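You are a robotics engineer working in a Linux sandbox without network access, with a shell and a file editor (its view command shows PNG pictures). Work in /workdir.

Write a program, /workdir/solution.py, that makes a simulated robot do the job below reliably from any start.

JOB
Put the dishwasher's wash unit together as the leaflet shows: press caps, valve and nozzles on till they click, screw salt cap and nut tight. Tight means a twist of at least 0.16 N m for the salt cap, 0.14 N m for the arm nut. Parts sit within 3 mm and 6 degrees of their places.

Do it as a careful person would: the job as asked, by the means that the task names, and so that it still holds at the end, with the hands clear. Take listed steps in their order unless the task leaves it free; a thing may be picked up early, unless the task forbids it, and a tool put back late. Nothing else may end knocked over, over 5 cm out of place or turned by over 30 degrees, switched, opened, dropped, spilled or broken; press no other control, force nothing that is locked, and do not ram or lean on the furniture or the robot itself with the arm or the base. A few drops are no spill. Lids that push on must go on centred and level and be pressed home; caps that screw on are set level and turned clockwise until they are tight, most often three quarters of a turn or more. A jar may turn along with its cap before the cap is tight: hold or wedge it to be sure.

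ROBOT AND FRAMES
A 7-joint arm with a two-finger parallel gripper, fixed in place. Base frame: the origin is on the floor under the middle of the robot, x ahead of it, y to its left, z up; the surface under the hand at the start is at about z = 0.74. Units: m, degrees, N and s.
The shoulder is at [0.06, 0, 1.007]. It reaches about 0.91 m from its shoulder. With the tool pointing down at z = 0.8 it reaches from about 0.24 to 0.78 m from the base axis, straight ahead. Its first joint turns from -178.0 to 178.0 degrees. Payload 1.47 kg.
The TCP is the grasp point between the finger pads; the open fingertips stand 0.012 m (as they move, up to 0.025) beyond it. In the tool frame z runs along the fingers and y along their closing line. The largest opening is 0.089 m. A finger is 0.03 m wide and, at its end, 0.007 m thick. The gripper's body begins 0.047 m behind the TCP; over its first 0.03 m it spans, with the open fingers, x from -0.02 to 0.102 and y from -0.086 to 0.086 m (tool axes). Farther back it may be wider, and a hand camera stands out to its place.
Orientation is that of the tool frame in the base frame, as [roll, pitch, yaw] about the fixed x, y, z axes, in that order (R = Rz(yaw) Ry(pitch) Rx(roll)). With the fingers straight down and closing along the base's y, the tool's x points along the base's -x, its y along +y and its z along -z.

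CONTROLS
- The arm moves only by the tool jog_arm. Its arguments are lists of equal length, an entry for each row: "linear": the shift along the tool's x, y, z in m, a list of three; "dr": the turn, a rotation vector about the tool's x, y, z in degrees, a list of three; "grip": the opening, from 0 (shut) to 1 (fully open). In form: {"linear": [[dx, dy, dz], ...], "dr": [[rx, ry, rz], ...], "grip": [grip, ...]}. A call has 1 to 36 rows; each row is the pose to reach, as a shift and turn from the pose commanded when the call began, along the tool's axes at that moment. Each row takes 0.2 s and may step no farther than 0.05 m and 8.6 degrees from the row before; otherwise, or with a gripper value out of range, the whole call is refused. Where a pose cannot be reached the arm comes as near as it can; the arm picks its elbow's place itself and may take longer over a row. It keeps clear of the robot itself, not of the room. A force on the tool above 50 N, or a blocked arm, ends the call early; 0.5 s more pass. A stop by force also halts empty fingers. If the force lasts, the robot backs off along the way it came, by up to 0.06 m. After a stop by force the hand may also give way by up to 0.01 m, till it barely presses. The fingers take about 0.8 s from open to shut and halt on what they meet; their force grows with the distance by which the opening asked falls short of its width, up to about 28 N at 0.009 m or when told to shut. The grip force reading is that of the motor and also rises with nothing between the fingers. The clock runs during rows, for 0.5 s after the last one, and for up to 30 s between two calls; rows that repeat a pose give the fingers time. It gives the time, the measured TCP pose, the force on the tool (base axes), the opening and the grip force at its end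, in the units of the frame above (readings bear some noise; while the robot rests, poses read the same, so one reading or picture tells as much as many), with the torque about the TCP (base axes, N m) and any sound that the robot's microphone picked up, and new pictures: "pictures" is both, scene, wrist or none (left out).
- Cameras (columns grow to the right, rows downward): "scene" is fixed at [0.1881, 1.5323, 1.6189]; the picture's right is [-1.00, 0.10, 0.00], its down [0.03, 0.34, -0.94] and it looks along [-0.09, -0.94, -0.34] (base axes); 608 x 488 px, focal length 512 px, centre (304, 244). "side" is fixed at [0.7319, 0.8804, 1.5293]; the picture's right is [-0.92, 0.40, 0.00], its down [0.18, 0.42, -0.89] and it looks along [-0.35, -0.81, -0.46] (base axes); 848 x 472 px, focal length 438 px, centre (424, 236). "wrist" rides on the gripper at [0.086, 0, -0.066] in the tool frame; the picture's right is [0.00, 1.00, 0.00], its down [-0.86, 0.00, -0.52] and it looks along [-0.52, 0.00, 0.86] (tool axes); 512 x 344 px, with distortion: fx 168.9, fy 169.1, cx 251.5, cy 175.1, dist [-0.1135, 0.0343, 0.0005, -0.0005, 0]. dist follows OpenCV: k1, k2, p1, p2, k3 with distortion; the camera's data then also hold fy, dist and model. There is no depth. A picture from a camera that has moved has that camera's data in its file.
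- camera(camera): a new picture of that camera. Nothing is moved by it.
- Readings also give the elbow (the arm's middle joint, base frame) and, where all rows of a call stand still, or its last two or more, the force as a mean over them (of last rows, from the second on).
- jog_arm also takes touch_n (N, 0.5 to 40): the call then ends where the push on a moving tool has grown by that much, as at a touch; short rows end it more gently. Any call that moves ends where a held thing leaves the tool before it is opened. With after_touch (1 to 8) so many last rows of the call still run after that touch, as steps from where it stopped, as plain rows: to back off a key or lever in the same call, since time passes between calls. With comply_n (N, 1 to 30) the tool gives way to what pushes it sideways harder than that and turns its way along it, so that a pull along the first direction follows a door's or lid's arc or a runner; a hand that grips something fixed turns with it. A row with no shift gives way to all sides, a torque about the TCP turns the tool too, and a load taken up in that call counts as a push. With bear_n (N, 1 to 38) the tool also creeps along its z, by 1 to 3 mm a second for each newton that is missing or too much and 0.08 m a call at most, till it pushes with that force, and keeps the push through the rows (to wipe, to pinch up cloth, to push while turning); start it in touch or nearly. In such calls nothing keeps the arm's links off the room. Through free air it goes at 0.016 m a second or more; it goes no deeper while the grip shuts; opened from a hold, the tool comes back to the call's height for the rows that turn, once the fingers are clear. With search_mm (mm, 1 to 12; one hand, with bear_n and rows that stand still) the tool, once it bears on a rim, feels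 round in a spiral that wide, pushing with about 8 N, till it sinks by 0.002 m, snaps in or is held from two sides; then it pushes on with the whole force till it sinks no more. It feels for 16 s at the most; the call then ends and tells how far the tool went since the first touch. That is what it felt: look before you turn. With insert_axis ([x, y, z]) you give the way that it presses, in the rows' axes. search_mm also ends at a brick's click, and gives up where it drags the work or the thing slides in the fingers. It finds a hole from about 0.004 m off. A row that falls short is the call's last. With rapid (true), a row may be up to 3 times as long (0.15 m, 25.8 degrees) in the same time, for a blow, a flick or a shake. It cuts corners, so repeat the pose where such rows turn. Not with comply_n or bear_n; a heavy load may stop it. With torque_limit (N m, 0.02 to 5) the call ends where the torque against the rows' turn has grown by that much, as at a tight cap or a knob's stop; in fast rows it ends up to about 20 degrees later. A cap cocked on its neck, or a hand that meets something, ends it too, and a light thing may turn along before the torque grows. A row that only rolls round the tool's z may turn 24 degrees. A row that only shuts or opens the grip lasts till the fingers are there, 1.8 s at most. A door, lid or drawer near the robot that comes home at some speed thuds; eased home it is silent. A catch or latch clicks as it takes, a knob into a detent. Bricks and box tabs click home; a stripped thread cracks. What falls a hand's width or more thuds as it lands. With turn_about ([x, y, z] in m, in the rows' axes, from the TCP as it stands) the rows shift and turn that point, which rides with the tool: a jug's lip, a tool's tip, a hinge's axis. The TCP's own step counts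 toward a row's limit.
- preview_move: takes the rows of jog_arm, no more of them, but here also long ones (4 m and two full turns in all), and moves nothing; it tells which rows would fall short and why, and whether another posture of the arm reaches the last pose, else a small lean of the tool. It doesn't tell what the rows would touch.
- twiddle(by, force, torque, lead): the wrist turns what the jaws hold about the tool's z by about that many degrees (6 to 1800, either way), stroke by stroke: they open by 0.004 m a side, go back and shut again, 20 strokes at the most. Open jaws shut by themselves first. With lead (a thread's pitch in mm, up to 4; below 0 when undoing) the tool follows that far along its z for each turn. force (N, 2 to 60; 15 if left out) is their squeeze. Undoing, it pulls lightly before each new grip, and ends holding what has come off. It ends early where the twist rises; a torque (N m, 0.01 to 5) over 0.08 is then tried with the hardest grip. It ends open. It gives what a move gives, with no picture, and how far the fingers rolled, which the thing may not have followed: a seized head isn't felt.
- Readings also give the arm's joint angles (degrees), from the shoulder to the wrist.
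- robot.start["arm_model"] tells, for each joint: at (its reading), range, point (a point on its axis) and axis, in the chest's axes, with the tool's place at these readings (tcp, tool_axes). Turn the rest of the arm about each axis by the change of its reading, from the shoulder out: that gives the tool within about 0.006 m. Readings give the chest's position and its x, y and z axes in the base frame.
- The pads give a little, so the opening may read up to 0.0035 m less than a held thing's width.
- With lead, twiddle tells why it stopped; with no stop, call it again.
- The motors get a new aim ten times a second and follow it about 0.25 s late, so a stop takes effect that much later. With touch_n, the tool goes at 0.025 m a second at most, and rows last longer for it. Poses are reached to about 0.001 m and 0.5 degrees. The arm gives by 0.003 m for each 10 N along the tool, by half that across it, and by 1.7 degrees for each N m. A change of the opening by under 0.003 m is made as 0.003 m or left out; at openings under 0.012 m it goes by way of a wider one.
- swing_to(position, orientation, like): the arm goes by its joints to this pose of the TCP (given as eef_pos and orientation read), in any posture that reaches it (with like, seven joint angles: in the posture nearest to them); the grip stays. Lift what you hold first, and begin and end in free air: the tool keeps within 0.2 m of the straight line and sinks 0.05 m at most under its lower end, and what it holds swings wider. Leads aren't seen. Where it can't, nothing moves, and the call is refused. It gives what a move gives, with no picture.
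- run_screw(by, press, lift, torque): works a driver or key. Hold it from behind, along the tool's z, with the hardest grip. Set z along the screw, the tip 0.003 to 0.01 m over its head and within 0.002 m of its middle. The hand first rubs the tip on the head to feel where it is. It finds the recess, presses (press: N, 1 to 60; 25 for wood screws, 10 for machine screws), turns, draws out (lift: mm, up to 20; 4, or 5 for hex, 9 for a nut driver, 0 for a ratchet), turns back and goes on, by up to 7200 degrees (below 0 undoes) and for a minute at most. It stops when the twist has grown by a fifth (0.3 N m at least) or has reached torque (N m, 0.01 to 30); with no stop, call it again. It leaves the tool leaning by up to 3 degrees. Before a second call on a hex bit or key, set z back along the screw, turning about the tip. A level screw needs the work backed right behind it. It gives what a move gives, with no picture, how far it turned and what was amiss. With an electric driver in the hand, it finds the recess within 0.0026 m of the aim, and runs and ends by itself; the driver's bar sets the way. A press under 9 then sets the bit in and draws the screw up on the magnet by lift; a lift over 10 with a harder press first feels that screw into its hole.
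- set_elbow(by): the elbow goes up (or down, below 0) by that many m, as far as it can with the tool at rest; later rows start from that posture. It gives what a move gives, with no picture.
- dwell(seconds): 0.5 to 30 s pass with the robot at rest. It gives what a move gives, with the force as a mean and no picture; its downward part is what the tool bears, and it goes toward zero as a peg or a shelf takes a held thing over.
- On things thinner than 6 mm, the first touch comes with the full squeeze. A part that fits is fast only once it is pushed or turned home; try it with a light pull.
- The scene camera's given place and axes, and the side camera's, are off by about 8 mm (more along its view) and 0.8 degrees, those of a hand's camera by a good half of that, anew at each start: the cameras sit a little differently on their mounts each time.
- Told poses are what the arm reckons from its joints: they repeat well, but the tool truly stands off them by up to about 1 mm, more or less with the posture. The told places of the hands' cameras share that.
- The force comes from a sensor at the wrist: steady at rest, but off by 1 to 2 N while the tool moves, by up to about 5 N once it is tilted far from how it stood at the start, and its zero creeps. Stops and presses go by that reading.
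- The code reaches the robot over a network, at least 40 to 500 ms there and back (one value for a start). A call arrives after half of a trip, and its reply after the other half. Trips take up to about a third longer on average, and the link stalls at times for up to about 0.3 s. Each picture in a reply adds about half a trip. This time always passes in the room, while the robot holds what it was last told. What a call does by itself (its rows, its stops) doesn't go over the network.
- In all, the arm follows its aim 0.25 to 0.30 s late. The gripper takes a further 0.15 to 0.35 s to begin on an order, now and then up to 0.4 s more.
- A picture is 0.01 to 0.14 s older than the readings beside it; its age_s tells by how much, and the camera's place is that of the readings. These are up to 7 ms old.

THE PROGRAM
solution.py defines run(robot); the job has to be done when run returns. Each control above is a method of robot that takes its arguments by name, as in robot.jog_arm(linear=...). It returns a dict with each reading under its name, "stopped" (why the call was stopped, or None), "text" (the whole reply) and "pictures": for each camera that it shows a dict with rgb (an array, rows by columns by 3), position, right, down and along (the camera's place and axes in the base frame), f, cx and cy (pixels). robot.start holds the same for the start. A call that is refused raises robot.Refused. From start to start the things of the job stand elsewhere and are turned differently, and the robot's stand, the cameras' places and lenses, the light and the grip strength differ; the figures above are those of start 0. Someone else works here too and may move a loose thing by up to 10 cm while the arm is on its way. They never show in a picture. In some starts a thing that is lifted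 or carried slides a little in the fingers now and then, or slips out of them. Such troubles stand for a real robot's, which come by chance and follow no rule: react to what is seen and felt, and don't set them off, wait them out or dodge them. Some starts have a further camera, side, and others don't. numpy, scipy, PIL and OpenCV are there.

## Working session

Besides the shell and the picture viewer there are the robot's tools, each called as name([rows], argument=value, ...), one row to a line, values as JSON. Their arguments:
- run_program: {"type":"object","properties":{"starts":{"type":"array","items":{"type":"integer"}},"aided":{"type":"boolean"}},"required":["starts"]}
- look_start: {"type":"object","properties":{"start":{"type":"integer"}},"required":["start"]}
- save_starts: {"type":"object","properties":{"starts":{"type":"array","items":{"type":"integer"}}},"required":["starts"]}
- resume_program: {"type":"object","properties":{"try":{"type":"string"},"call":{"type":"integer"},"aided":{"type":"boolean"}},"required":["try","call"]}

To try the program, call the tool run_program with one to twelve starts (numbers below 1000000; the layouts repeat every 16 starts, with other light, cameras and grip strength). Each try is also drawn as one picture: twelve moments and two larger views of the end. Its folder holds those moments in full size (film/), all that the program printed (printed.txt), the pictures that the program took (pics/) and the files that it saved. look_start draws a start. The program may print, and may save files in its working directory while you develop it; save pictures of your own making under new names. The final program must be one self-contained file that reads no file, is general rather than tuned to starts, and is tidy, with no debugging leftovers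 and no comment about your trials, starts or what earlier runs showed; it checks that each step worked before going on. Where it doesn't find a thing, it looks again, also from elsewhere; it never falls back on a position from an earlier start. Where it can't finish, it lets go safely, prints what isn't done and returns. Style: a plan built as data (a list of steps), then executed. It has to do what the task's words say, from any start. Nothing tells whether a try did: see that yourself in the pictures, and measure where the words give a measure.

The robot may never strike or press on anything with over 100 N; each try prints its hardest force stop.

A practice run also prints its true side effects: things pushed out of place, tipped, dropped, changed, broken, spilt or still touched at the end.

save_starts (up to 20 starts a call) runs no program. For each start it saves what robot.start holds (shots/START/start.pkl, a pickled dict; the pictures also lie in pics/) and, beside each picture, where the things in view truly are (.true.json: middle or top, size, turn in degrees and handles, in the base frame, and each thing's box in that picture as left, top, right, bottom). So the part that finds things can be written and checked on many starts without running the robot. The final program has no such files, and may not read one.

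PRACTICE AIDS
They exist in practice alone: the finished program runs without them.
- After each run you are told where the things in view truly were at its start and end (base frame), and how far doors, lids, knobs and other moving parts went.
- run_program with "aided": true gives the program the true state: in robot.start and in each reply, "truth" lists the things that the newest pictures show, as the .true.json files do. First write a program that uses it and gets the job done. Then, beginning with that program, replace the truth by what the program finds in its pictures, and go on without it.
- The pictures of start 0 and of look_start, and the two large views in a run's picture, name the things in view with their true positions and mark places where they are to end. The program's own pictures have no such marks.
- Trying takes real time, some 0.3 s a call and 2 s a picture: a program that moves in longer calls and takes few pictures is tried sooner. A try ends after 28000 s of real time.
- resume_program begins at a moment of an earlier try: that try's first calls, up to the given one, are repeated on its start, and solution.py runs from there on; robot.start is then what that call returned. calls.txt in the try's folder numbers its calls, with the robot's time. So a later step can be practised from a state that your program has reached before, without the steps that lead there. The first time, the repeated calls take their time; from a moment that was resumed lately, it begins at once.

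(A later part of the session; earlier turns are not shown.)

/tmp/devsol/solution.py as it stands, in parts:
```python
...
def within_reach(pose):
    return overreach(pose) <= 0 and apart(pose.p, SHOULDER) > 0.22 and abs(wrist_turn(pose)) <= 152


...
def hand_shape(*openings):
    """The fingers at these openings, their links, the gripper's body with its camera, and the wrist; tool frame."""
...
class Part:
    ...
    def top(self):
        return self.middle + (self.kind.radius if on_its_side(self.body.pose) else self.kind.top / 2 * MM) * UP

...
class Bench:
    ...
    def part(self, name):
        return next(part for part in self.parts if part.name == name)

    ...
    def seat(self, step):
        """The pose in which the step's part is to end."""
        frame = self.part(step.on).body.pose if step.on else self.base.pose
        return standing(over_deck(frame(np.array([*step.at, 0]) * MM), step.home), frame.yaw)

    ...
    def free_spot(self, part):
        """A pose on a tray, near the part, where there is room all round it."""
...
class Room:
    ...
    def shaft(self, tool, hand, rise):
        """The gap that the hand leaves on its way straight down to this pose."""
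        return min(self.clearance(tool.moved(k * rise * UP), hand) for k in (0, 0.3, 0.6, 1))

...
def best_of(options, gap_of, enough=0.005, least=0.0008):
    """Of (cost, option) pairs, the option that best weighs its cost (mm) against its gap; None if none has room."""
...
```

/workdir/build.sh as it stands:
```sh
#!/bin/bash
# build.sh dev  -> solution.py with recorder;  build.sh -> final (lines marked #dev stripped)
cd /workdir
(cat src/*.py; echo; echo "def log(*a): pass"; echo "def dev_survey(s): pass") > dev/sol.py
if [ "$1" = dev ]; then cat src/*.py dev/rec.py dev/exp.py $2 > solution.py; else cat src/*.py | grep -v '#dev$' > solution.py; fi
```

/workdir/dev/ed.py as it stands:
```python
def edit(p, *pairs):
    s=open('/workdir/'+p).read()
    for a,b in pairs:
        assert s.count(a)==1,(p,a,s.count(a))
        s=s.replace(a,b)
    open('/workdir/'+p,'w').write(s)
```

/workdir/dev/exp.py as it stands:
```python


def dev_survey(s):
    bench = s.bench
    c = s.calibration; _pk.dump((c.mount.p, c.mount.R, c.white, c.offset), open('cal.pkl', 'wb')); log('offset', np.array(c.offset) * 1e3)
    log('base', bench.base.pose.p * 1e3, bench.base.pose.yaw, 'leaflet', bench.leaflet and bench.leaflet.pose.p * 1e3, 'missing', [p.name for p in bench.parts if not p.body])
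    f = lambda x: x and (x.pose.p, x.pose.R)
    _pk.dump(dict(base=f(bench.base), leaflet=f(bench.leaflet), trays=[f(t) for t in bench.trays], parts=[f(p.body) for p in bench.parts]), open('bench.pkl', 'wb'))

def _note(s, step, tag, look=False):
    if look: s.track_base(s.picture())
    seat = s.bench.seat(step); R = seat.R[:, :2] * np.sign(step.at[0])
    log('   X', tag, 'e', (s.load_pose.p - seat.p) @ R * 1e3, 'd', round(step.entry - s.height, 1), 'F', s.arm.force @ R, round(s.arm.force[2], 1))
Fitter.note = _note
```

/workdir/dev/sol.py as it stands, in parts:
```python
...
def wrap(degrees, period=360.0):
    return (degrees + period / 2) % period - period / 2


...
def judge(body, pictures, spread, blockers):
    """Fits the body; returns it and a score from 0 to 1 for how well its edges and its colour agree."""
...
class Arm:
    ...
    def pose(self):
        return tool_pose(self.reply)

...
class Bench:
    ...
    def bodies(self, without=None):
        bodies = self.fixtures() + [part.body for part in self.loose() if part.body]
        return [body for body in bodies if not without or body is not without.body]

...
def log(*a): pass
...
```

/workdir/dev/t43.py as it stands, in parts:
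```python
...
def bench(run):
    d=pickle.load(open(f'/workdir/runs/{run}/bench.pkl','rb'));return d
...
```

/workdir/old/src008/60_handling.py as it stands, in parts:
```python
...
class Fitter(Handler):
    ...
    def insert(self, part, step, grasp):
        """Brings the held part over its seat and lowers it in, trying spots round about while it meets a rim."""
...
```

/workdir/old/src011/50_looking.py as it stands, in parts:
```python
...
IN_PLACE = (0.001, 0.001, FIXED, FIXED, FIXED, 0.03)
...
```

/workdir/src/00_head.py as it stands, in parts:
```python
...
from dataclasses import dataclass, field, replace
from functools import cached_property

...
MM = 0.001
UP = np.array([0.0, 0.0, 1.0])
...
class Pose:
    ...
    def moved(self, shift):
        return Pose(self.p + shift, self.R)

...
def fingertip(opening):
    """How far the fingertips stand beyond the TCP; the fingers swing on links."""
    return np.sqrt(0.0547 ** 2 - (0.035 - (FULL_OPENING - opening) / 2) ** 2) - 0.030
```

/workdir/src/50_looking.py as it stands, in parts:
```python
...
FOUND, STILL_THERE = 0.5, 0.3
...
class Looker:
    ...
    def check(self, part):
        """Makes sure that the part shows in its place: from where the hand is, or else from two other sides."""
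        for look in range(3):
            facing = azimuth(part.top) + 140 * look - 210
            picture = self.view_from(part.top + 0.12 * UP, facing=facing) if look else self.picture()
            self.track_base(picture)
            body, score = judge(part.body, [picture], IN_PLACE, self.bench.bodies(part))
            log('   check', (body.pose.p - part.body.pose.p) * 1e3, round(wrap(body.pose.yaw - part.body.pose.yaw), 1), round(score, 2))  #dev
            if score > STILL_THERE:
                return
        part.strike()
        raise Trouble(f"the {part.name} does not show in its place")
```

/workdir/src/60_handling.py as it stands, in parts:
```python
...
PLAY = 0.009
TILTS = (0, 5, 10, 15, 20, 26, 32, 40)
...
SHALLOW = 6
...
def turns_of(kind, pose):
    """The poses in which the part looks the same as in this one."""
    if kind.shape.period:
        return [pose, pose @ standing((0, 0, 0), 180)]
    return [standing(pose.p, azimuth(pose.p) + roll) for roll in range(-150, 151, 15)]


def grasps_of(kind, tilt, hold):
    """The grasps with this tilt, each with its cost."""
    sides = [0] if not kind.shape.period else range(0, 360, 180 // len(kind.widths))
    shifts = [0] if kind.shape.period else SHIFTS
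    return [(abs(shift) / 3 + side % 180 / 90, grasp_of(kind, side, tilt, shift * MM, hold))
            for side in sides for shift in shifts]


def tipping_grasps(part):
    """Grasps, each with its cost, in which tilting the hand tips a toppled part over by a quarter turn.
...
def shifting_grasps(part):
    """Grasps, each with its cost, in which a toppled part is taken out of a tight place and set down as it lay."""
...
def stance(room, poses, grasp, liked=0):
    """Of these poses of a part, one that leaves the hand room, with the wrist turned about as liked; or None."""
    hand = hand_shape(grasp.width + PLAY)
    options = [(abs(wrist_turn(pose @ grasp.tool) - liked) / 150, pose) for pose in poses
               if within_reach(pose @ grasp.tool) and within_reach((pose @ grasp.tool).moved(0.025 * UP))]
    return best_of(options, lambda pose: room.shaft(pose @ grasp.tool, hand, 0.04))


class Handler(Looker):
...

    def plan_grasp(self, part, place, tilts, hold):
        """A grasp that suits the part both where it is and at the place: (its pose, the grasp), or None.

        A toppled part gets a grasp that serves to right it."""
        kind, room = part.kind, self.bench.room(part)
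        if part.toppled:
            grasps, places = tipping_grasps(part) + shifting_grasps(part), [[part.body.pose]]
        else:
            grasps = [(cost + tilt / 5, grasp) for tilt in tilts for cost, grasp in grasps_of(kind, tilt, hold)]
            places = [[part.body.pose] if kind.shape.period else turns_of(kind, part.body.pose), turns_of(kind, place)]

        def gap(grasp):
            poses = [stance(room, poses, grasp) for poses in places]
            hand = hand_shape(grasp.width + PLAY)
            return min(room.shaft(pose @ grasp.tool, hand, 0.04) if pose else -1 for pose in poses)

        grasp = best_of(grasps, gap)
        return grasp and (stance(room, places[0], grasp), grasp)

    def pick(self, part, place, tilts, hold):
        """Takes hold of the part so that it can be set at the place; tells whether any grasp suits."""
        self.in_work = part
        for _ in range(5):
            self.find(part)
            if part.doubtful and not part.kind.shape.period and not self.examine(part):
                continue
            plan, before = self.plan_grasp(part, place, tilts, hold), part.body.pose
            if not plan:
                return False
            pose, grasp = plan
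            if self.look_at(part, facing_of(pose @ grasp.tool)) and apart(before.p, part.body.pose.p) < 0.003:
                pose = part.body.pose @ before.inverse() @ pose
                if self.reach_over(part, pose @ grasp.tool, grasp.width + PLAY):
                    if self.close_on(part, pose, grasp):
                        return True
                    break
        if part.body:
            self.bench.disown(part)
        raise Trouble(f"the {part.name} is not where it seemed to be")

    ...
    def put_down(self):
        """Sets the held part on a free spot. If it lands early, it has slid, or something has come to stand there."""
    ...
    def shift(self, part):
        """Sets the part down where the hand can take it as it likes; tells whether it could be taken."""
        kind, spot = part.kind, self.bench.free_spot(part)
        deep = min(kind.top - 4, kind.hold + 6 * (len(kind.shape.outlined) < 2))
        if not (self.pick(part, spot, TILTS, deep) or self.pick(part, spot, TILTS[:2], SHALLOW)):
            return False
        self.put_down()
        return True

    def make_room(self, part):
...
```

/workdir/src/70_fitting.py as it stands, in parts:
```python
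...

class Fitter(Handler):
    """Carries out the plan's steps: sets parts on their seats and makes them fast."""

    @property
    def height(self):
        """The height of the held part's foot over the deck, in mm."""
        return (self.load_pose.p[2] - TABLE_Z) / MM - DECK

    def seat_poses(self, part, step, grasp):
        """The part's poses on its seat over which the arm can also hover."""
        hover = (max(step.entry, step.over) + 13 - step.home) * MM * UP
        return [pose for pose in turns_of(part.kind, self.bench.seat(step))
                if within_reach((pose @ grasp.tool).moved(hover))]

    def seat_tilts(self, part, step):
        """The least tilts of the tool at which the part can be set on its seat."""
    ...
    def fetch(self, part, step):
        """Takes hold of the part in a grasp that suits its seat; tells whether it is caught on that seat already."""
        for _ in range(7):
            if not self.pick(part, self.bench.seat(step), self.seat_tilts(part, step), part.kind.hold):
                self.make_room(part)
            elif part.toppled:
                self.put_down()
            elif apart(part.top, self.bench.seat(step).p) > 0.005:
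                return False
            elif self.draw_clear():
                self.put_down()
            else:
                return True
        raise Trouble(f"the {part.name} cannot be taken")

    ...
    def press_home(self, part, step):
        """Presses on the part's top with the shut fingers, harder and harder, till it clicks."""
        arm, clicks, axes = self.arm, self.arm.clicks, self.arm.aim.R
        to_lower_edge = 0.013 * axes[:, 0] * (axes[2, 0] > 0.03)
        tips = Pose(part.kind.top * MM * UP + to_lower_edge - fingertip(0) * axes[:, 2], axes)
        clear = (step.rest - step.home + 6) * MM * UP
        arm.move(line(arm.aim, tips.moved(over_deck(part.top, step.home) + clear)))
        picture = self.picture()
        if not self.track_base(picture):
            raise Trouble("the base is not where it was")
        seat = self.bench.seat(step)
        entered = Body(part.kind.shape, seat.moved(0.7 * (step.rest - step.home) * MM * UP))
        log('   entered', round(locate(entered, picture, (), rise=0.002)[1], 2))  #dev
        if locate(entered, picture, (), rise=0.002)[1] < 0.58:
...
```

```bash
cd /workdir && cp -r src old/src019pre && (SOL=/tmp/devsol python3 -u dev/mock.py 0 1 2 3 6 7 8 9 10 11 12 13 14 > /tmp/before.txt 2>&1 &) ; python3 - <<'EOF'
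import sys
sys.path.insert(0,'dev')
from ed import edit
edit('src/60_handling.py',
('''    def plan_grasp(self, part, place, tilts, hold):
        """A grasp that suits the part both where it is and at the place: (its pose, the grasp), or None.

        A toppled part gets a grasp that serves to right it."""
        kind, room = part.kind, self.bench.room(part)
        if part.toppled:
            grasps, places = tipping_grasps(part) + shifting_grasps(part), [[part.body.pose]]
        else:
            grasps = [(cost + tilt / 5, grasp) for tilt in tilts for cost, grasp in grasps_of(kind, tilt, hold)]
            places = [[part.body.pose] if kind.shape.period else turns_of(kind, part.body.pose), turns_of(kind, place)]

        def gap(grasp):
            poses = [stance(room, poses, grasp) for poses in places]
            hand = hand_shape(grasp.width + PLAY)
            return min(room.shaft(pose @ grasp.tool, hand, 0.04) if pose else -1 for pose in poses)

        grasp = best_of(grasps, gap)
        return grasp and (stance(room, places[0], grasp), grasp)

    def pick(self, part, place, tilts, hold):
        """Takes hold of the part so that it can be set at the place; tells whether any grasp suits."""
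''','''    def plan_grasp(self, part, goals, tilts, hold):
        """A grasp that suits the part where it is and at one of goals(grasp): (its pose, the grasp), or None.

        A toppled part gets a grasp that serves to right it."""
        kind, room = part.kind, self.bench.room(part)
        here = [part.body.pose] if part.toppled or kind.shape.period else turns_of(kind, part.body.pose)
        if part.toppled:
            grasps = tipping_grasps(part) + shifting_grasps(part)
        else:
            grasps = [(cost + tilt / 5, grasp) for tilt in tilts for cost, grasp in grasps_of(kind, tilt, hold)]

        def gap(grasp):
            poses = [stance(room, poses, grasp) for poses in ([here] if part.toppled else [here, goals(grasp)])]
            hand = hand_shape(grasp.width + PLAY)
            return min(room.shaft(pose @ grasp.tool, hand, 0.04) if pose else -1 for pose in poses)

        grasp = best_of(grasps, gap)
        return grasp and (stance(room, here, grasp), grasp)

    def pick(self, part, goals, tilts, hold):
        """Takes hold of the part so that it can be set down at one of goals(grasp); tells whether any grasp suits."""
'''),
("self.plan_grasp(part, place, tilts, hold), part.body.pose","self.plan_grasp(part, goals, tilts, hold), part.body.pose"),
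('''        kind, spot = part.kind, self.bench.free_spot(part)
        deep = min(kind.top - 4, kind.hold + 6 * (len(kind.shape.outlined) < 2))
        if not (self.pick(part, spot, TILTS, deep) or self.pick(part, spot, TILTS[:2], SHALLOW)):
            return False
        self.put_down()
        return True
''','''        kind, spots = part.kind, turns_of(part.kind, self.bench.free_spot(part))
        deep = min(kind.top - 4, kind.hold + 6 * (len(kind.shape.outlined) < 2))
        for tilts, hold in ((TILTS, deep), (TILTS[:2], SHALLOW)):
            if self.pick(part, lambda grasp: spots, tilts, hold):
                self.put_down()
                return True
        return False
'''))
edit('src/70_fitting.py',
('''class Fitter(Handler):
''','''def pressing(kind, axes):
    """The tool's pose, from the part's foot, in which the shut fingertips bear on the middle of its top."""
    to_lower_edge = 0.013 * axes[:, 0] * (axes[2, 0] > 0.03)
    return Pose(kind.top * MM * UP + to_lower_edge - fingertip(0) * axes[:, 2], axes)


class Fitter(Handler):
'''),
('''        """The part's poses on its seat over which the arm can also hover."""
        hover = (max(step.entry, step.over) + 13 - step.home) * MM * UP
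        return [pose for pose in turns_of(part.kind, self.bench.seat(step))
                if within_reach((pose @ grasp.tool).moved(hover))]
''','''        """The part's poses on its seat over which the arm can also hover, and press if it has to."""
        tools = [grasp.tool.moved((max(step.entry, step.over) + 13 - step.home) * MM * UP)]
        if step.action == "press":
            tools.append(pressing(part.kind, grasp.tool.R).moved((step.rest - step.home) * MM * UP))
        return [pose for pose in turns_of(part.kind, self.bench.seat(step))
                if all(within_reach(pose @ tool) for tool in tools)]
'''),
("            if not self.pick(part, self.bench.seat(step), self.seat_tilts(part, step), part.kind.hold):",
 "            if not self.pick(part, partial(self.seat_poses, part, step), self.seat_tilts(part, step), part.kind.hold):"),
('''        arm, clicks, axes = self.arm, self.arm.clicks, self.arm.aim.R
        to_lower_edge = 0.013 * axes[:, 0] * (axes[2, 0] > 0.03)
        tips = Pose(part.kind.top * MM * UP + to_lower_edge - fingertip(0) * axes[:, 2], axes)
''','''        arm, clicks, tips = self.arm, self.arm.clicks, pressing(part.kind, self.arm.aim.R)
'''))
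edit('src/00_head.py',("from functools import cached_property","from functools import cached_property, partial"))
EOF
./build.sh dev && mkdir -p /tmp/devsol2 && cp solution.py /tmp/devsol2/ && SOL=/tmp/devsol2 python3 -u dev/mock.py 0 1 2 3 6 7 8 9 10 11 12 13 14 > /tmp/after.txt 2>&1; sleep 10; diff <(sed 's/cpu.*//' /tmp/before.txt) <(sed 's/cpu.*//' /tmp/after.txt); echo; SOL=/tmp/devsol2 python3 -u dev/mock.py 101 107 118 132 113 | cut -c1-600
```

```text
15,19c15
< layout 9   salt strainer gap 20.5 tilt 10 x -4;   drain rotor gap 17.9 tilt 10 x -4;   salt cap gap 20.5 tilt 10 x -4;   float cap gap 17.8 tilt 10 x -4;   sump sieve gap 34.1 tilt 32 x 0;   sump sieve gap 20.4 tilt 5 x -2;   blue nozzle gap 1.3 tilt 5 x -11;   UNREACH press the blue nozzle 0.0068356670199285485 0.0
<    UNREACH press the blue nozzle 0.0068356670199285485 0.0
<    UNREACH press the blue nozzle 0.006527106280446726 0.0
<    UNREACH press the blue nozzle 0.006221787764557285 0.0
<    orange nozzle gap 5.8 tilt 15 x -6;The wash unit is put together.
---
> layout 9   salt strainer gap 20.5 tilt 10 x -4;   drain rotor gap 17.9 tilt 10 x -4;   salt cap gap 20.5 tilt 10 x -4;   float cap gap 17.8 tilt 10 x -4;   sump sieve gap 34.1 tilt 32 x 0;   sump sieve gap 20.4 tilt 5 x -2;   blue nozzle gap 1.9 tilt 15 x -11;   orange nozzle gap 5.8 tilt 15 x -6;The wash unit is put together.

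layout 101   salt strainer gap 5.2 tilt 5 x -2;   drain rotor gap 18.8 tilt 10 x -4;   drain cover gap 15.5 tilt 10 x -4;   fine filter gap 13.1 tilt 0 x 5;   sump sieve gap 6.6 tilt 20 x 0;   coarse filter gap 27.3 tilt 0 x -5;   feed tower gap 21.2 tilt 15 x -6;   bearing ring gap 37.9 tilt 0 x -9;   blue nozzle gap 11.9 tilt 15 x -6;   blue nozzle gap 9.3 tilt 5 x -2;   orange nozzle gap 50.0 tilt 15 x -6;   orange nozzle gap 2.5 tilt 0 x 9;The wash unit is put together.
  sim 889 calls 381 cpu 19
layout 107   drain rotor gap 16.4 tilt 0 x 5;   float cap gap 7.6 tilt 15 x -6;   drain cover gap 7.9 tilt 5 x -2;   fine filter gap 5.6 tilt 10 x -4;   sump sieve gap 10.4 tilt 20 x 0;   coarse filter gap 35.3 tilt 15 x -6;   bearing ring gap 33.9 tilt 10 x -4;   arm nut gap 6.2 tilt 20 x -8;   blue nozzle gap 15.4 tilt 10 x -4;   blue nozzle gap 6.1 tilt 15 x -6;   orange nozzle gap 50.0 tilt 15 x -6;The wash unit is put together.
  sim 933 calls 396 cpu 19
layout 118   salt strainer gap 5.7 tilt 10 x -4;   float gap 4.6 tilt 0 x -5;   drain rotor gap 20.0 tilt 5 x -2;   salt cap gap 15.1 tilt 10 x -4;   float cap gap 5.2 tilt 0 x 9;   check valve gap 24.6 tilt 0 x 5;   sump sieve gap 34.8 tilt 20 x 0;   arm nut gap 19.9 tilt 10 x -4;   blue nozzle gap 14.7 tilt 15 x -6;   blue nozzle gap 10.1 tilt 26 x -11;   orange nozzle gap 50.0 tilt 0 x 5;The wash unit is put together.
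  sim 926 calls 405 cpu 22
layout 132   fine filter gap 31.3 tilt 26 x -10;   sump sieve gap 33.4 tilt 10 x 0;   orange nozzle gap 23.6 tilt 5 x -2;The wash unit is put together.
  sim 868 calls 369 cpu 16
layout 113   salt strainer gap 6.8 tilt 5 x -2;   float gap 7.0 tilt 10 x -4;   drain rotor gap 9.9 tilt 10 x -4;   salt cap gap 13.1 tilt 5 x -2;   fine filter gap 8.4 tilt 0 x 5;   sump sieve gap 31.5 tilt 32 x 0;   arm nut gap 12.5 tilt 20 x -8;   blue nozzle gap 26.3 tilt 26 x -11;   blue nozzle gap 15.4 tilt 26 x -11;   orange nozzle gap 6.7 tilt 0 x 5;   orange nozzle gap 8.0 tilt 5 x -2;The wash unit is put together.
  sim 950 calls 421 cpu 22
```

```bash
cd /workdir; python3 dev/gen.py 140 200 > /tmp/gen2.txt; (SOL=/tmp/devsol2 python3 -u dev/mock.py $(seq 140 199) > /tmp/m3.txt 2>&1 &); cat dev/exp3.py; ls runs | grep -E 'start(15|31|47|63|79)$'
```

```text
class _Done(BaseException): pass
def _pry_trials(f):
    import random, os
    b, arm = f.bench, f.arm
    part = next(p for p in b.parts if b.rim_under(p)); log('cwd', os.getcwd())
    arm.retreat()
    def take(across, hold):
        for _ in range(2): f.look_at(part, azimuth(part.top))
        tray, inward = b.rim_under(part)
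        opts = [standing(part.body.pose.p, heading(inward) + s) for s in ((90, -90) if across else (0, 180))]
        g = grasp_of(part.kind, 0, 0, 0, hold)
        pose = min(opts, key=lambda p: abs(wrist_turn(p @ g.tool)))
        f.reach_over(part, pose @ g.tool, g.width + PLAY); f.close_on(part, pose, g)
        return arm.aim, inward, np.cross(UP, inward)
    def go(rows, tag):
        stop = arm.follow(line(arm.aim, rows[0], 0.002, 3) + rows[1:] + rows[-1:] * 2)
        log('   P', tag, 'F', arm.force, 'T', np.array(arm.reply['wrist_torque']), 'w', round(arm.opening * 1e3, 1), stop or '')
    def free(pose):
        go([pose.moved(0.012 * UP)], 'lift'); f.picture()
        return arm.force[2] > -1.0 and f.holds()
    def back(start):
        arm.follow(line(arm.aim, start.moved(0.012 * UP), 0.003, 3)) if twist_between(arm.aim, start)[1].any() else 0
        arm.touch(start, 0.002); f.let_go(); f.rise()
        part.put(standing(at_height(part.body.pose.p, 0.744), 0))
    def A():
        start, inward, along = take(True, 16.5)
        heel = start([0, 0, fingertip(0.016)]) + 0.015 * inward
        go([start.moved(8 * give(heel))], 'press')
        for a in (8, 16, 24, 28):
            go([start.turned(along, k, heel).moved(8 * give(heel)) for k in (a - 4, a - 2, a)], f'tip {a}'); f.picture()
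        return free(start.turned(along, 28, heel)) or back(start)
    def B():
        start, inward, along = take(True, 8.5)
        up = start.moved(0.005 * UP); go([up], 'hang')
        for a in (6, -6, 10, -10):
            go([up.turned(UP, a, up.p)], f'twist {a}'); f.picture()
        if abs(arm.twist) > 0:
            go([up.turned(UP, 8 * np.sin(k * np.pi / 2), up.p) for k in range(33)], 'wiggle'); f.picture()
        return free(start) or back(start)
    def C():
        start, inward, along = take(True, 14)
        c = at_height(start.p, 0.748); lift = 0.004 * UP
        for a in (8, 16, 24, 0, 24, 0):
            go([start.turned(along, a, c).moved(lift)], f'rock {a}'); f.picture()
        return free(start) or back(start)
    def D():
        start, inward, along = take(False, 8.5)
        c = at_height(start.p, 0.748); lift = 0.004 * UP
        for a in (8, 16, 0, -16, 0):
            go([start.turned(inward, a, c).moved(lift)], f'rock along {a}'); f.picture()
        return free(start) or back(start)
    order = [[A, C, D, B], [C, A, B, D], [D, B, A, C], [B, D, C, A]][int(np.argmin([abs(_first[0] - x) for x in _known]))]
    for fn in order:
        log('=====', 'pry', fn.__name__)
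        try:
            if fn(): log('   FREE'); break
        except Trouble as t:
            log('   TROUBLE', t); f.held = f.load = None; arm.set_opening(0.026); f.rise(); arm.retreat()
    raise _Done
_known = [0.4513, 0.4414, 0.4577, 0.4619]
_perform = Fitter.perform
def _capped(s, step):
    if s.arm.reply['time'] > 1750: log('   CAPPED'); raise _Done
    _perform(s, step)
    if step.action == 'survey' and any(s.bench.rim_under(p) for p in s.bench.parts): _pry_trials(s)
Fitter.perform = _capped
_run0 = _run
def _run(robot):
    global _first; _first = robot.start['eef_pos']
    try: _run0(robot)
    except _Done: pass
008_start15
009_start15
010_start15
011_start31
012_start15
012_start31
014_start15
014_start31
014_start47
014_start63
015_start79
```

```bash
cd /workdir && cat dev/exp2.py | head -70
```

```text
def _run(robot):
    f = Fitter(robot); log('===== survey'); f.perform(PLAN[0]); b = f.bench
    jam = [p for p in b.parts if b.rim_under(p)]
    groups = [["blue nozzle", "salt cap"], ["check valve", "drain cover"], ["float cap", "fine filter"], ["feed tower", "arm nut"], ["salt strainer", "coarse filter"], ["float", "orange nozzle"]]
    k = {10: 0, 11: 1, 12: 2, 14: 3, 2: 4, 8: 5}
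    base = b.base.pose.p
    known = {0: (.56, 44, -14), 1: (.57, 50, -12), 2: (.49, 39, 25), 3: (.44, 44, -89), 4: (.52, 43, 16), 5: (.45, 40, 3)}
    g = min(known, key=lambda i: abs(known[i][0] - apart(base, SHOULDER)) * 100 + abs(known[i][1] - azimuth(base)))
    def attempt(what, fn):
        log('=====', what)
        try: fn()
        except Trouble as t:
            log('   TROUBLE', t)
            try: f.free_hand(); f.arm.retreat()
            except Trouble as t: log('   TROUBLE again', t)
    def right(p):
        for _ in range(4):
            f.find(p)
            if p.doubtful: f.examine(p)
            if not p.toppled and not b.rim_under(p): return log('   UPRIGHT', p.name, p.body.pose.p * 1e3)
            if f.arm.contorted: f.arm.retreat()
            if not f.shift(p): f.make_room(p)
    def topple(p):
        f.look_at(p, azimuth(p.top))
        p.body = Body(p.kind.rests[2][0], p.body.pose.turned(p.body.pose.R[:, 0], 180, p.middle))
        f.look_at_, f.look_at = f.look_at, lambda *a: True
        f.reach_over_, f.reach_over = f.reach_over, lambda *a: f.reach_over_(*a) or True
        try:
            if not f.shift(p): log('   cannot topple'); p.strike()
        finally: f.look_at, f.reach_over = f.look_at_, f.reach_over_
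    def invert(p):
        f.find(p); f.examine(p)
        if not on_its_side(p.body.pose): return log('   not lying')
        p.put(p.body.pose.turned(p.body.pose.R[:, 0], 180, p.middle))
        if f.arm.contorted: f.arm.retreat()
        if not f.shift(p): log('   cannot invert'); p.strike()
    if jam:
        attempt('pry', lambda: right(jam[0]))
    else:
        for name in groups[g]:
            p = min((p for p in b.parts if p.name == name), key=lambda p: apart(p.top, SHOULDER))
            if apart(p.top, SHOULDER) > 0.64: attempt('nearer ' + name, lambda: f.shift(p))
            attempt('topple ' + name, lambda: topple(p))
            attempt('invert ' + name, lambda: invert(p))
            attempt('right ' + name, lambda: right(p))
            if f.arm.reply['time'] > 520: break
    f.arm.retreat()
```

```bash
cd /workdir && for s in 15 31 47 63; do echo "--- $s"; grep -E '=====.*pry|   P |FREE|TROUBLE' runs/014_start$s/log.txt | cut -c1-130 | head -45; done | head -130
```

```text
--- 15
===== pry A
   P press F [-1.38 -0.31  8.41] T [-0.01  0.1   0.  ] w 16.1 
   P tip 8 F [-2.63  0.12  5.69] T [-0.51 -0.33  0.01] w 17.0 
   P tip 16 F [-2.94  1.05  6.13] T [-0.45 -0.35 -0.01] w 18.9 
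   P tip 24 F [-2.49  1.72  6.06] T [-0.35 -0.31 -0.05] w 19.5 
   P tip 28 F [-1.8  1.8  6.4] T [-0.35 -0.21  0.09] w 20.1 
   P lift F [ 0.52 -0.85 -1.7 ] T [-0.14 -0.08 -0.01] w 19.5 
===== pry C
   P rock 8 F [ 0.36 -0.15 -0.46] T [-0.34 -0.32 -0.01] w 16.7 
   P rock 16 F [-0.6  -0.02 -0.31] T [-0.32 -0.27  0.02] w 18.3 
   P rock 24 F [-0.35  0.12 -0.45] T [-0.27 -0.24  0.02] w 19.2 
   P rock 0 F [ 0.79 -0.26  2.63] T [ 0.09  0.12 -0.01] w 16.1 
   P rock 24 F [-2.87  0.29  8.12] T [-0.25 -0.15 -0.02] w 17.7 
   P rock 0 F [ 1.36 -0.28  2.49] T [ 0.11  0.09 -0.02] w 16.1 
   P lift F [-0.3  -0.02 -2.8 ] T [0.11 0.16 0.03] w 16.1 
===== pry D
   P rock along 8 F [-0.07  0.37 -2.19] T [-0.13  0.31 -0.02] w 16.4 
   P rock along 16 F [ 0.13  0.2  -1.98] T [-0.13  0.2  -0.01] w 16.7 
   P rock along 0 F [-0.01  0.41 -0.34] T [ 0.07 -0.03 -0.01] w 16.1 
   P rock along -16 F [-0.96 -1.01  2.75] T [-0.08  0.08 -0.01] w 15.5 
   P rock along 0 F [-1.72 -0.2  10.14] T [-0.01  0.07  0.  ] w 0.0 
   TROUBLE the part slipped out of the fingers
===== pry B
   P hang F [ 0.3  -0.12 -2.7 ] T [0.1  0.11 0.02] w 16.1 
   P twist 6 F [ 0.03 -0.35 -2.29] T [ 0.    0.07 -0.08] w 16.1 
   P twist -6 F [ 0.48  0.06 -2.32] T [0.02 0.04 0.1 ] w 16.1 
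   P twist 10 F [-0.08 -0.22 -2.34] T [ 0.03  0.08 -0.1 ] w 16.1 
   P twist -10 F [ 0.27  0.42 -2.27] T [0.03 0.04 0.11] w 16.1 
   P wiggle F [ 0.2   0.14 -2.21] T [-0.02  0.04 -0.04] w 16.1 
   P lift F [ 0.1  -0.09 -3.13] T [ 0.14  0.23 -0.01] w 16.1 
--- 31
===== pry C
   P rock 8 F [-0.67 -0.07 -0.21] T [-0.33 -0.28 -0.01] w 16.7 
   P rock 16 F [-0.62  0.42 -0.02] T [-0.3  -0.26  0.01] w 17.9 
   P rock 24 F [-0.28 -0.22 -0.13] T [-0.28 -0.27 -0.02] w 19.4 
   P rock 0 F [ 1.31 -0.96  2.43] T [0.1  0.02 0.01] w 16.0 
   P rock 24 F [-3.12 -1.51 10.44] T [-0.03  0.01  0.  ] w 17.1 
   P rock 0 F [-3.67 -2.67 15.07] T [0.05 0.18 0.02] w 16.0 
   P lift F [ 0.13 -0.15 -1.03] T [ 0.02 -0.01  0.04] w 16.0 
===== pry A
   P press F [-1.27 -0.81  7.59] T [0.   0.   0.01] w 16.0 
   P tip 8 F [-2.96  0.28  6.94] T [-0.51 -0.38  0.15] w 17.1 
   P tip 16 F [-2.29  1.62  7.53] T [-0.44 -0.35  0.09] w 18.6 
   P tip 24 F [-2.95  1.86  7.5 ] T [-0.3  -0.28  0.13] w 19.8 
   P tip 28 F [-3.21  1.43  9.16] T [-0.35 -0.27  0.13] w 20.1 
   P lift F [-0.17 -0.64 -1.11] T [-0.11 -0.13 -0.03] w 19.8 
===== pry B
   P hang F [-0.1  -0.32 -2.56] T [ 0.12  0.1  -0.04] w 16.0 
   P twist 6 F [-0.13 -0.51 -2.15] T [ 0.05  0.   -0.1 ] w 16.0 
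   P twist -6 F [ 0.15  0.2  -2.12] T [ 0.08 -0.04  0.1 ] w 16.0 
   P twist 10 F [-0.24 -0.45 -2.19] T [ 0.04  0.02 -0.1 ] w 16.0 
   P twist -10 F [ 0.24  0.2  -2.11] T [ 0.06 -0.03  0.1 ] w 16.0 
   P wiggle F [-0.24 -0.29 -2.15] T [ 0.01  0.   -0.1 ] w 16.0 
   P lift F [ 0.09 -0.2  -3.05] T [ 0.16  0.16 -0.02] w 16.0 
===== pry D
   P rock along 8 F [ 0.09  0.49 -2.19] T [-0.17  0.27  0.01] w 16.3 
   P rock along 16 F [ 0.25  0.46 -2.11] T [-0.26  0.31 -0.02] w 16.7 
   P rock along 0 F [-0.09 -0.26 -1.85] T [ 0.03 -0.04 -0.04] w 16.0 
   P rock along -16 F [-1.04 -0.91  2.98] T [ 0.04 -0.04 -0.03] w 15.6 
   P rock along 0 F [-1.62 -0.55 10.57] T [ 0.03  0.04 -0.01] w 0.0 
   TROUBLE the part slipped out of the fingers
--- 47
===== pry D
   P rock along 8 F [ 0.42 -0.46 -2.  ] T [-0.23  0.31  0.02] w 16.5 
   P rock along 16 F [ 0.53  0.05 -1.82] T [-0.15  0.33  0.02] w 16.7 
   P rock along 0 F [ 0.2   0.2  -1.46] T [ 0.03 -0.1   0.03] w 15.9 
   P rock along -16 F [-1.64  0.94  2.52] T [-0.21 -0.03  0.05] w 15.1 
   P rock along 0 F [-0.92 -0.47  9.28] T [-0.07 -0.04  0.02] w 0.0 
   TROUBLE the part slipped out of the fingers
===== pry B
   P hang F [-0.13 -0.29 -2.71] T [ 0.07  0.16 -0.01] w 15.9 
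   P twist 6 F [ 0.   -0.41 -2.29] T [-0.06  0.13 -0.1 ] w 15.9 
   P twist -6 F [ 0.61 -0.15 -2.28] T [-0.02  0.08  0.12] w 15.9 
   P twist 10 F [-0.26 -0.22 -2.45] T [ 0.01  0.12 -0.02] w 15.9 
   P twist -10 F [ 0.27 -0.02 -2.33] T [0.02 0.08 0.09] w 15.9 
   P wiggle F [-0.31 -0.45 -2.18] T [-0.08  0.06 -0.09] w 15.7 
   P lift F [ 0.14 -0.36 -3.15] T [0.1  0.15 0.  ] w 15.7 
===== pry A
   P press F [-0.85 -0.1   8.27] T [0.   0.14 0.01] w 15.7 
   P tip 8 F [-0.04  2.03  5.18] T [-0.58 -0.2   0.05] w 16.5 
   P tip 16 F [-0.11  1.55  5.25] T [-0.6  -0.25  0.01] w 18.1 
   P tip 24 F [0.45 3.1  5.35] T [-0.52 -0.22  0.04] w 19.2 
   P tip 28 F [-0.5   2.31  6.12] T [-0.47 -0.17  0.2 ] w 19.7 
   P lift F [ 0.24  0.22 -1.14] T [-0.22  0.01  0.07] w 19.2 
===== pry C
   P rock 8 F [-0.23  0.32 -0.12] T [-0.36 -0.12  0.  ] w 16.5 
   P rock 16 F [-0.36  0.7   0.58] T [-0.49 -0.25 -0.02] w 17.5 
   P rock 24 F [-0.44  1.26  0.98] T [-0.56 -0.23  0.06] w 19.2 
   P rock 0 F [-0.01 -1.23  0.3 ] T [0.13 0.18 0.  ] w 15.7 
   P rock 24 F [0.13 0.04 1.17] T [-0.39 -0.15  0.05] w 18.4 
   P rock 0 F [ 1.36 -1.87  4.04] T [0.09 0.16 0.02] w 15.7 
   P lift F [-0.24 -0.3  -2.75] T [ 0.14  0.2  -0.03] w 15.7 
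--- 63
===== pry B
   P hang F [ 0.11 -0.23 -2.85] T [0.16 0.15 0.01] w 15.9 
   P twist 6 F [-0.06 -0.37 -2.72] T [ 0.05  0.02 -0.08] w 15.9 
   P twist -6 F [ 0.29  0.54 -2.18] T [-0.04  0.    0.11] w 15.9 
   P twist 10 F [ 0.07 -0.35 -2.12] T [ 0.04  0.01 -0.1 ] w 15.9 
   P twist -10 F [ 0.05  0.44 -2.11] T [0.06 0.02 0.07] w 15.9 
   P wiggle F [-0.14  0.17 -2.29] T [-0.07  0.04 -0.06] w 15.5 
   P lift F [-0.01 -0.23 -3.01] T [ 0.12  0.11 -0.04] w 15.5 
===== pry D
   P rock along 8 F [-0.12 -0.13 -1.92] T [-0.13  0.28 -0.03] w 15.9 
   P rock along 16 F [-0.12  0.66 -1.73] T [-0.26  0.23  0.05] w 16.3 
   P rock along 0 F [-0.1  -0.13 -1.25] T [-0.03 -0.14  0.02] w 15.5 
   P rock along -16 F [-0.27 -0.29  2.45] T [ 0.03  0.   -0.01] w 15.2 
   P rock along 0 F [0.2  0.75 6.65] T [-0.08  0.11 -0.01] w 14.4 
   P lift F [-0.54  0.59 -2.3 ] T [-0.14  0.13 -0.01] w 14.1 
===== pry C
   P rock 8 F [-0.72  0.14 -0.79] T [-0.31 -0.34 -0.02] w 15.9 
   P rock 16 F [ 0.41 -0.46 -0.23] T [-0.38 -0.51  0.06] w 17.8 
   P rock 24 F [-1.3   0.96 -0.04] T [-0.42 -0.38  0.07] w 18.9 
   P rock 0 F [ 0.37 -0.84 -2.32] T [ 0.11  0.15 -0.01] w 15.5 
   P rock 24 F [-1.21  0.58  0.24] T [-0.4  -0.38  0.03] w 18.1 
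   P rock 0 F [ 1.67 -0.45  1.48] T [0.14 0.08 0.01] w 15.5 
   P lift F [-0.25 -0.39 -3.45] T [0.12 0.18 0.01] w 15.5 
===== pry A
   P press F [-1.26 -0.03  8.38] T [0.02 0.07 0.02] w 15.5 
   P tip 8 F [-1.67  2.02  4.75] T [-0.49 -0.4   0.17] w 15.9 
   P tip 16 F [-3.14  1.02  5.99] T [-0.62 -0.45  0.  ] w 17.8 
   P tip 24 F [-3.15  1.33  6.16] T [-0.53 -0.47  0.03] w 18.9 
   P tip 28 F [-1.54  3.16  5.55] T [-0.63 -0.41  0.2 ] w 19.2 
   P lift F [-0.21  0.39 -1.64] T [-0.23 -0.16 -0.03] w 18.9 
```

```bash
cd /workdir && ./build.sh && python3 - <<'EOF'
import ast,re
src=open('solution.py').read()
print(len(src.splitlines()),'lines; long:',[i+1 for i,l in enumerate(src.splitlines()) if len(l)>120])
tree=ast.parse(src)
names=set()
for n in ast.walk(tree):
    if isinstance(n,(ast.FunctionDef,ast.ClassDef)): names.add(n.name)
    elif isinstance(n,ast.Name) and isinstance(n.ctx,ast.Store): names.add(n.id)
    elif isinstance(n,ast.alias): names.add((n.asname or n.name).split('.')[0])
    elif isinstance(n,ast.Attribute) and isinstance(n.ctx,ast.Store): names.add(n.attr)
print('used once:',[n for n in names if len(re.findall(r'\b'+n+r'\b',src))<2])
# locals assigned but never read; unused arguments
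for f in ast.walk(tree):
    if isinstance(f,ast.FunctionDef):
        st={n.id for n in ast.walk(f) if isinstance(n,ast.Name) and isinstance(n.ctx,ast.Store)}|{a.arg for a in f.args.args}
        ld={n.id for n in ast.walk(f) if isinstance(n,ast.Name) and isinstance(n.ctx,ast.Load)}
        u=st-ld-{'_','self'}
        if u: print('  unread in',f.name,u)
import builtins
defined=names|set(dir(builtins))|{a.arg for f in ast.walk(tree) if isinstance(f,(ast.FunctionDef,ast.Lambda)) for a in f.args.args+[x for x in (f.args.vararg,f.args.kwarg) if x]}|{h.name for h in ast.walk(tree) if isinstance(h,ast.ExceptHandler)}
print('undefined:',{n.id for n in ast.walk(tree) if isinstance(n,ast.Name) and n.id not in defined})
print('dev left:',re.findall(r'.*(?:#dev|log\(\'|\.note\(|open\(|truth).*',src))
EOF
python3 -c "import solution; print(len(solution.PLAN))"; sleep 500; grep -c "put together" /tmp/m3.txt; grep -E "TROUBLE|UNREACH|Could not|Trace" /tmp/m3.txt | cut -c1-200 | sort | uniq -c
```

```text
2204 lines; long: []
used once: ['__str__', '__call__', '__matmul__']
  unread in survey {'step'}
  unread in check {'body'}
  unread in inspect {'step'}
undefined: set()
dev left: []
23
31
```

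```bash
cd /workdir && python3 - <<'EOF'
import sys
sys.path.insert(0,'dev')
from ed import edit
edit('src/50_looking.py',
('''            body, score = judge(part.body, [picture], IN_PLACE, self.bench.bodies(part))
            log('   check', (body.pose.p - part.body.pose.p) * 1e3, round(wrap(body.pose.yaw - part.body.pose.yaw), 1), round(score, 2))  #dev
            if score > STILL_THERE:
''','''            log('   check', round(judge(part.body, [picture], IN_PLACE, self.bench.bodies(part))[1], 2))  #dev
            if judge(part.body, [picture], IN_PLACE, self.bench.bodies(part))[1] > STILL_THERE:
'''))
EOF
./build.sh; sleep 480; grep -c "put together" /tmp/m3.txt; grep -c "^layout" /tmp/m3.txt; grep -E "TROUBLE|UNREACH|Could not|Trace" /tmp/m3.txt | cut -c1-200 | sort | uniq -c
```

```text
60
60
```

```bash
cd /workdir && cp -r src old/src019 && cp solution.py old/final019.py && head -c 600 solution.py
```

```text
"""Puts the dishwasher's wash unit together as its leaflet shows.

All things are found in the hand camera's pictures by fitting their known outlines. The camera's mount is
calibrated on the unit's base first. Then PLAN is worked through: each part is looked at, taken, checked in the
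fingers, set on its seat by feel, pressed or screwed home, and checked in its place.

Lengths are metres and angles degrees, except in the tables of shapes and seats, which are in millimetres.
"""
import copy
import re
from dataclasses import dataclass, field, replace
from functools import cached_property, partial
```

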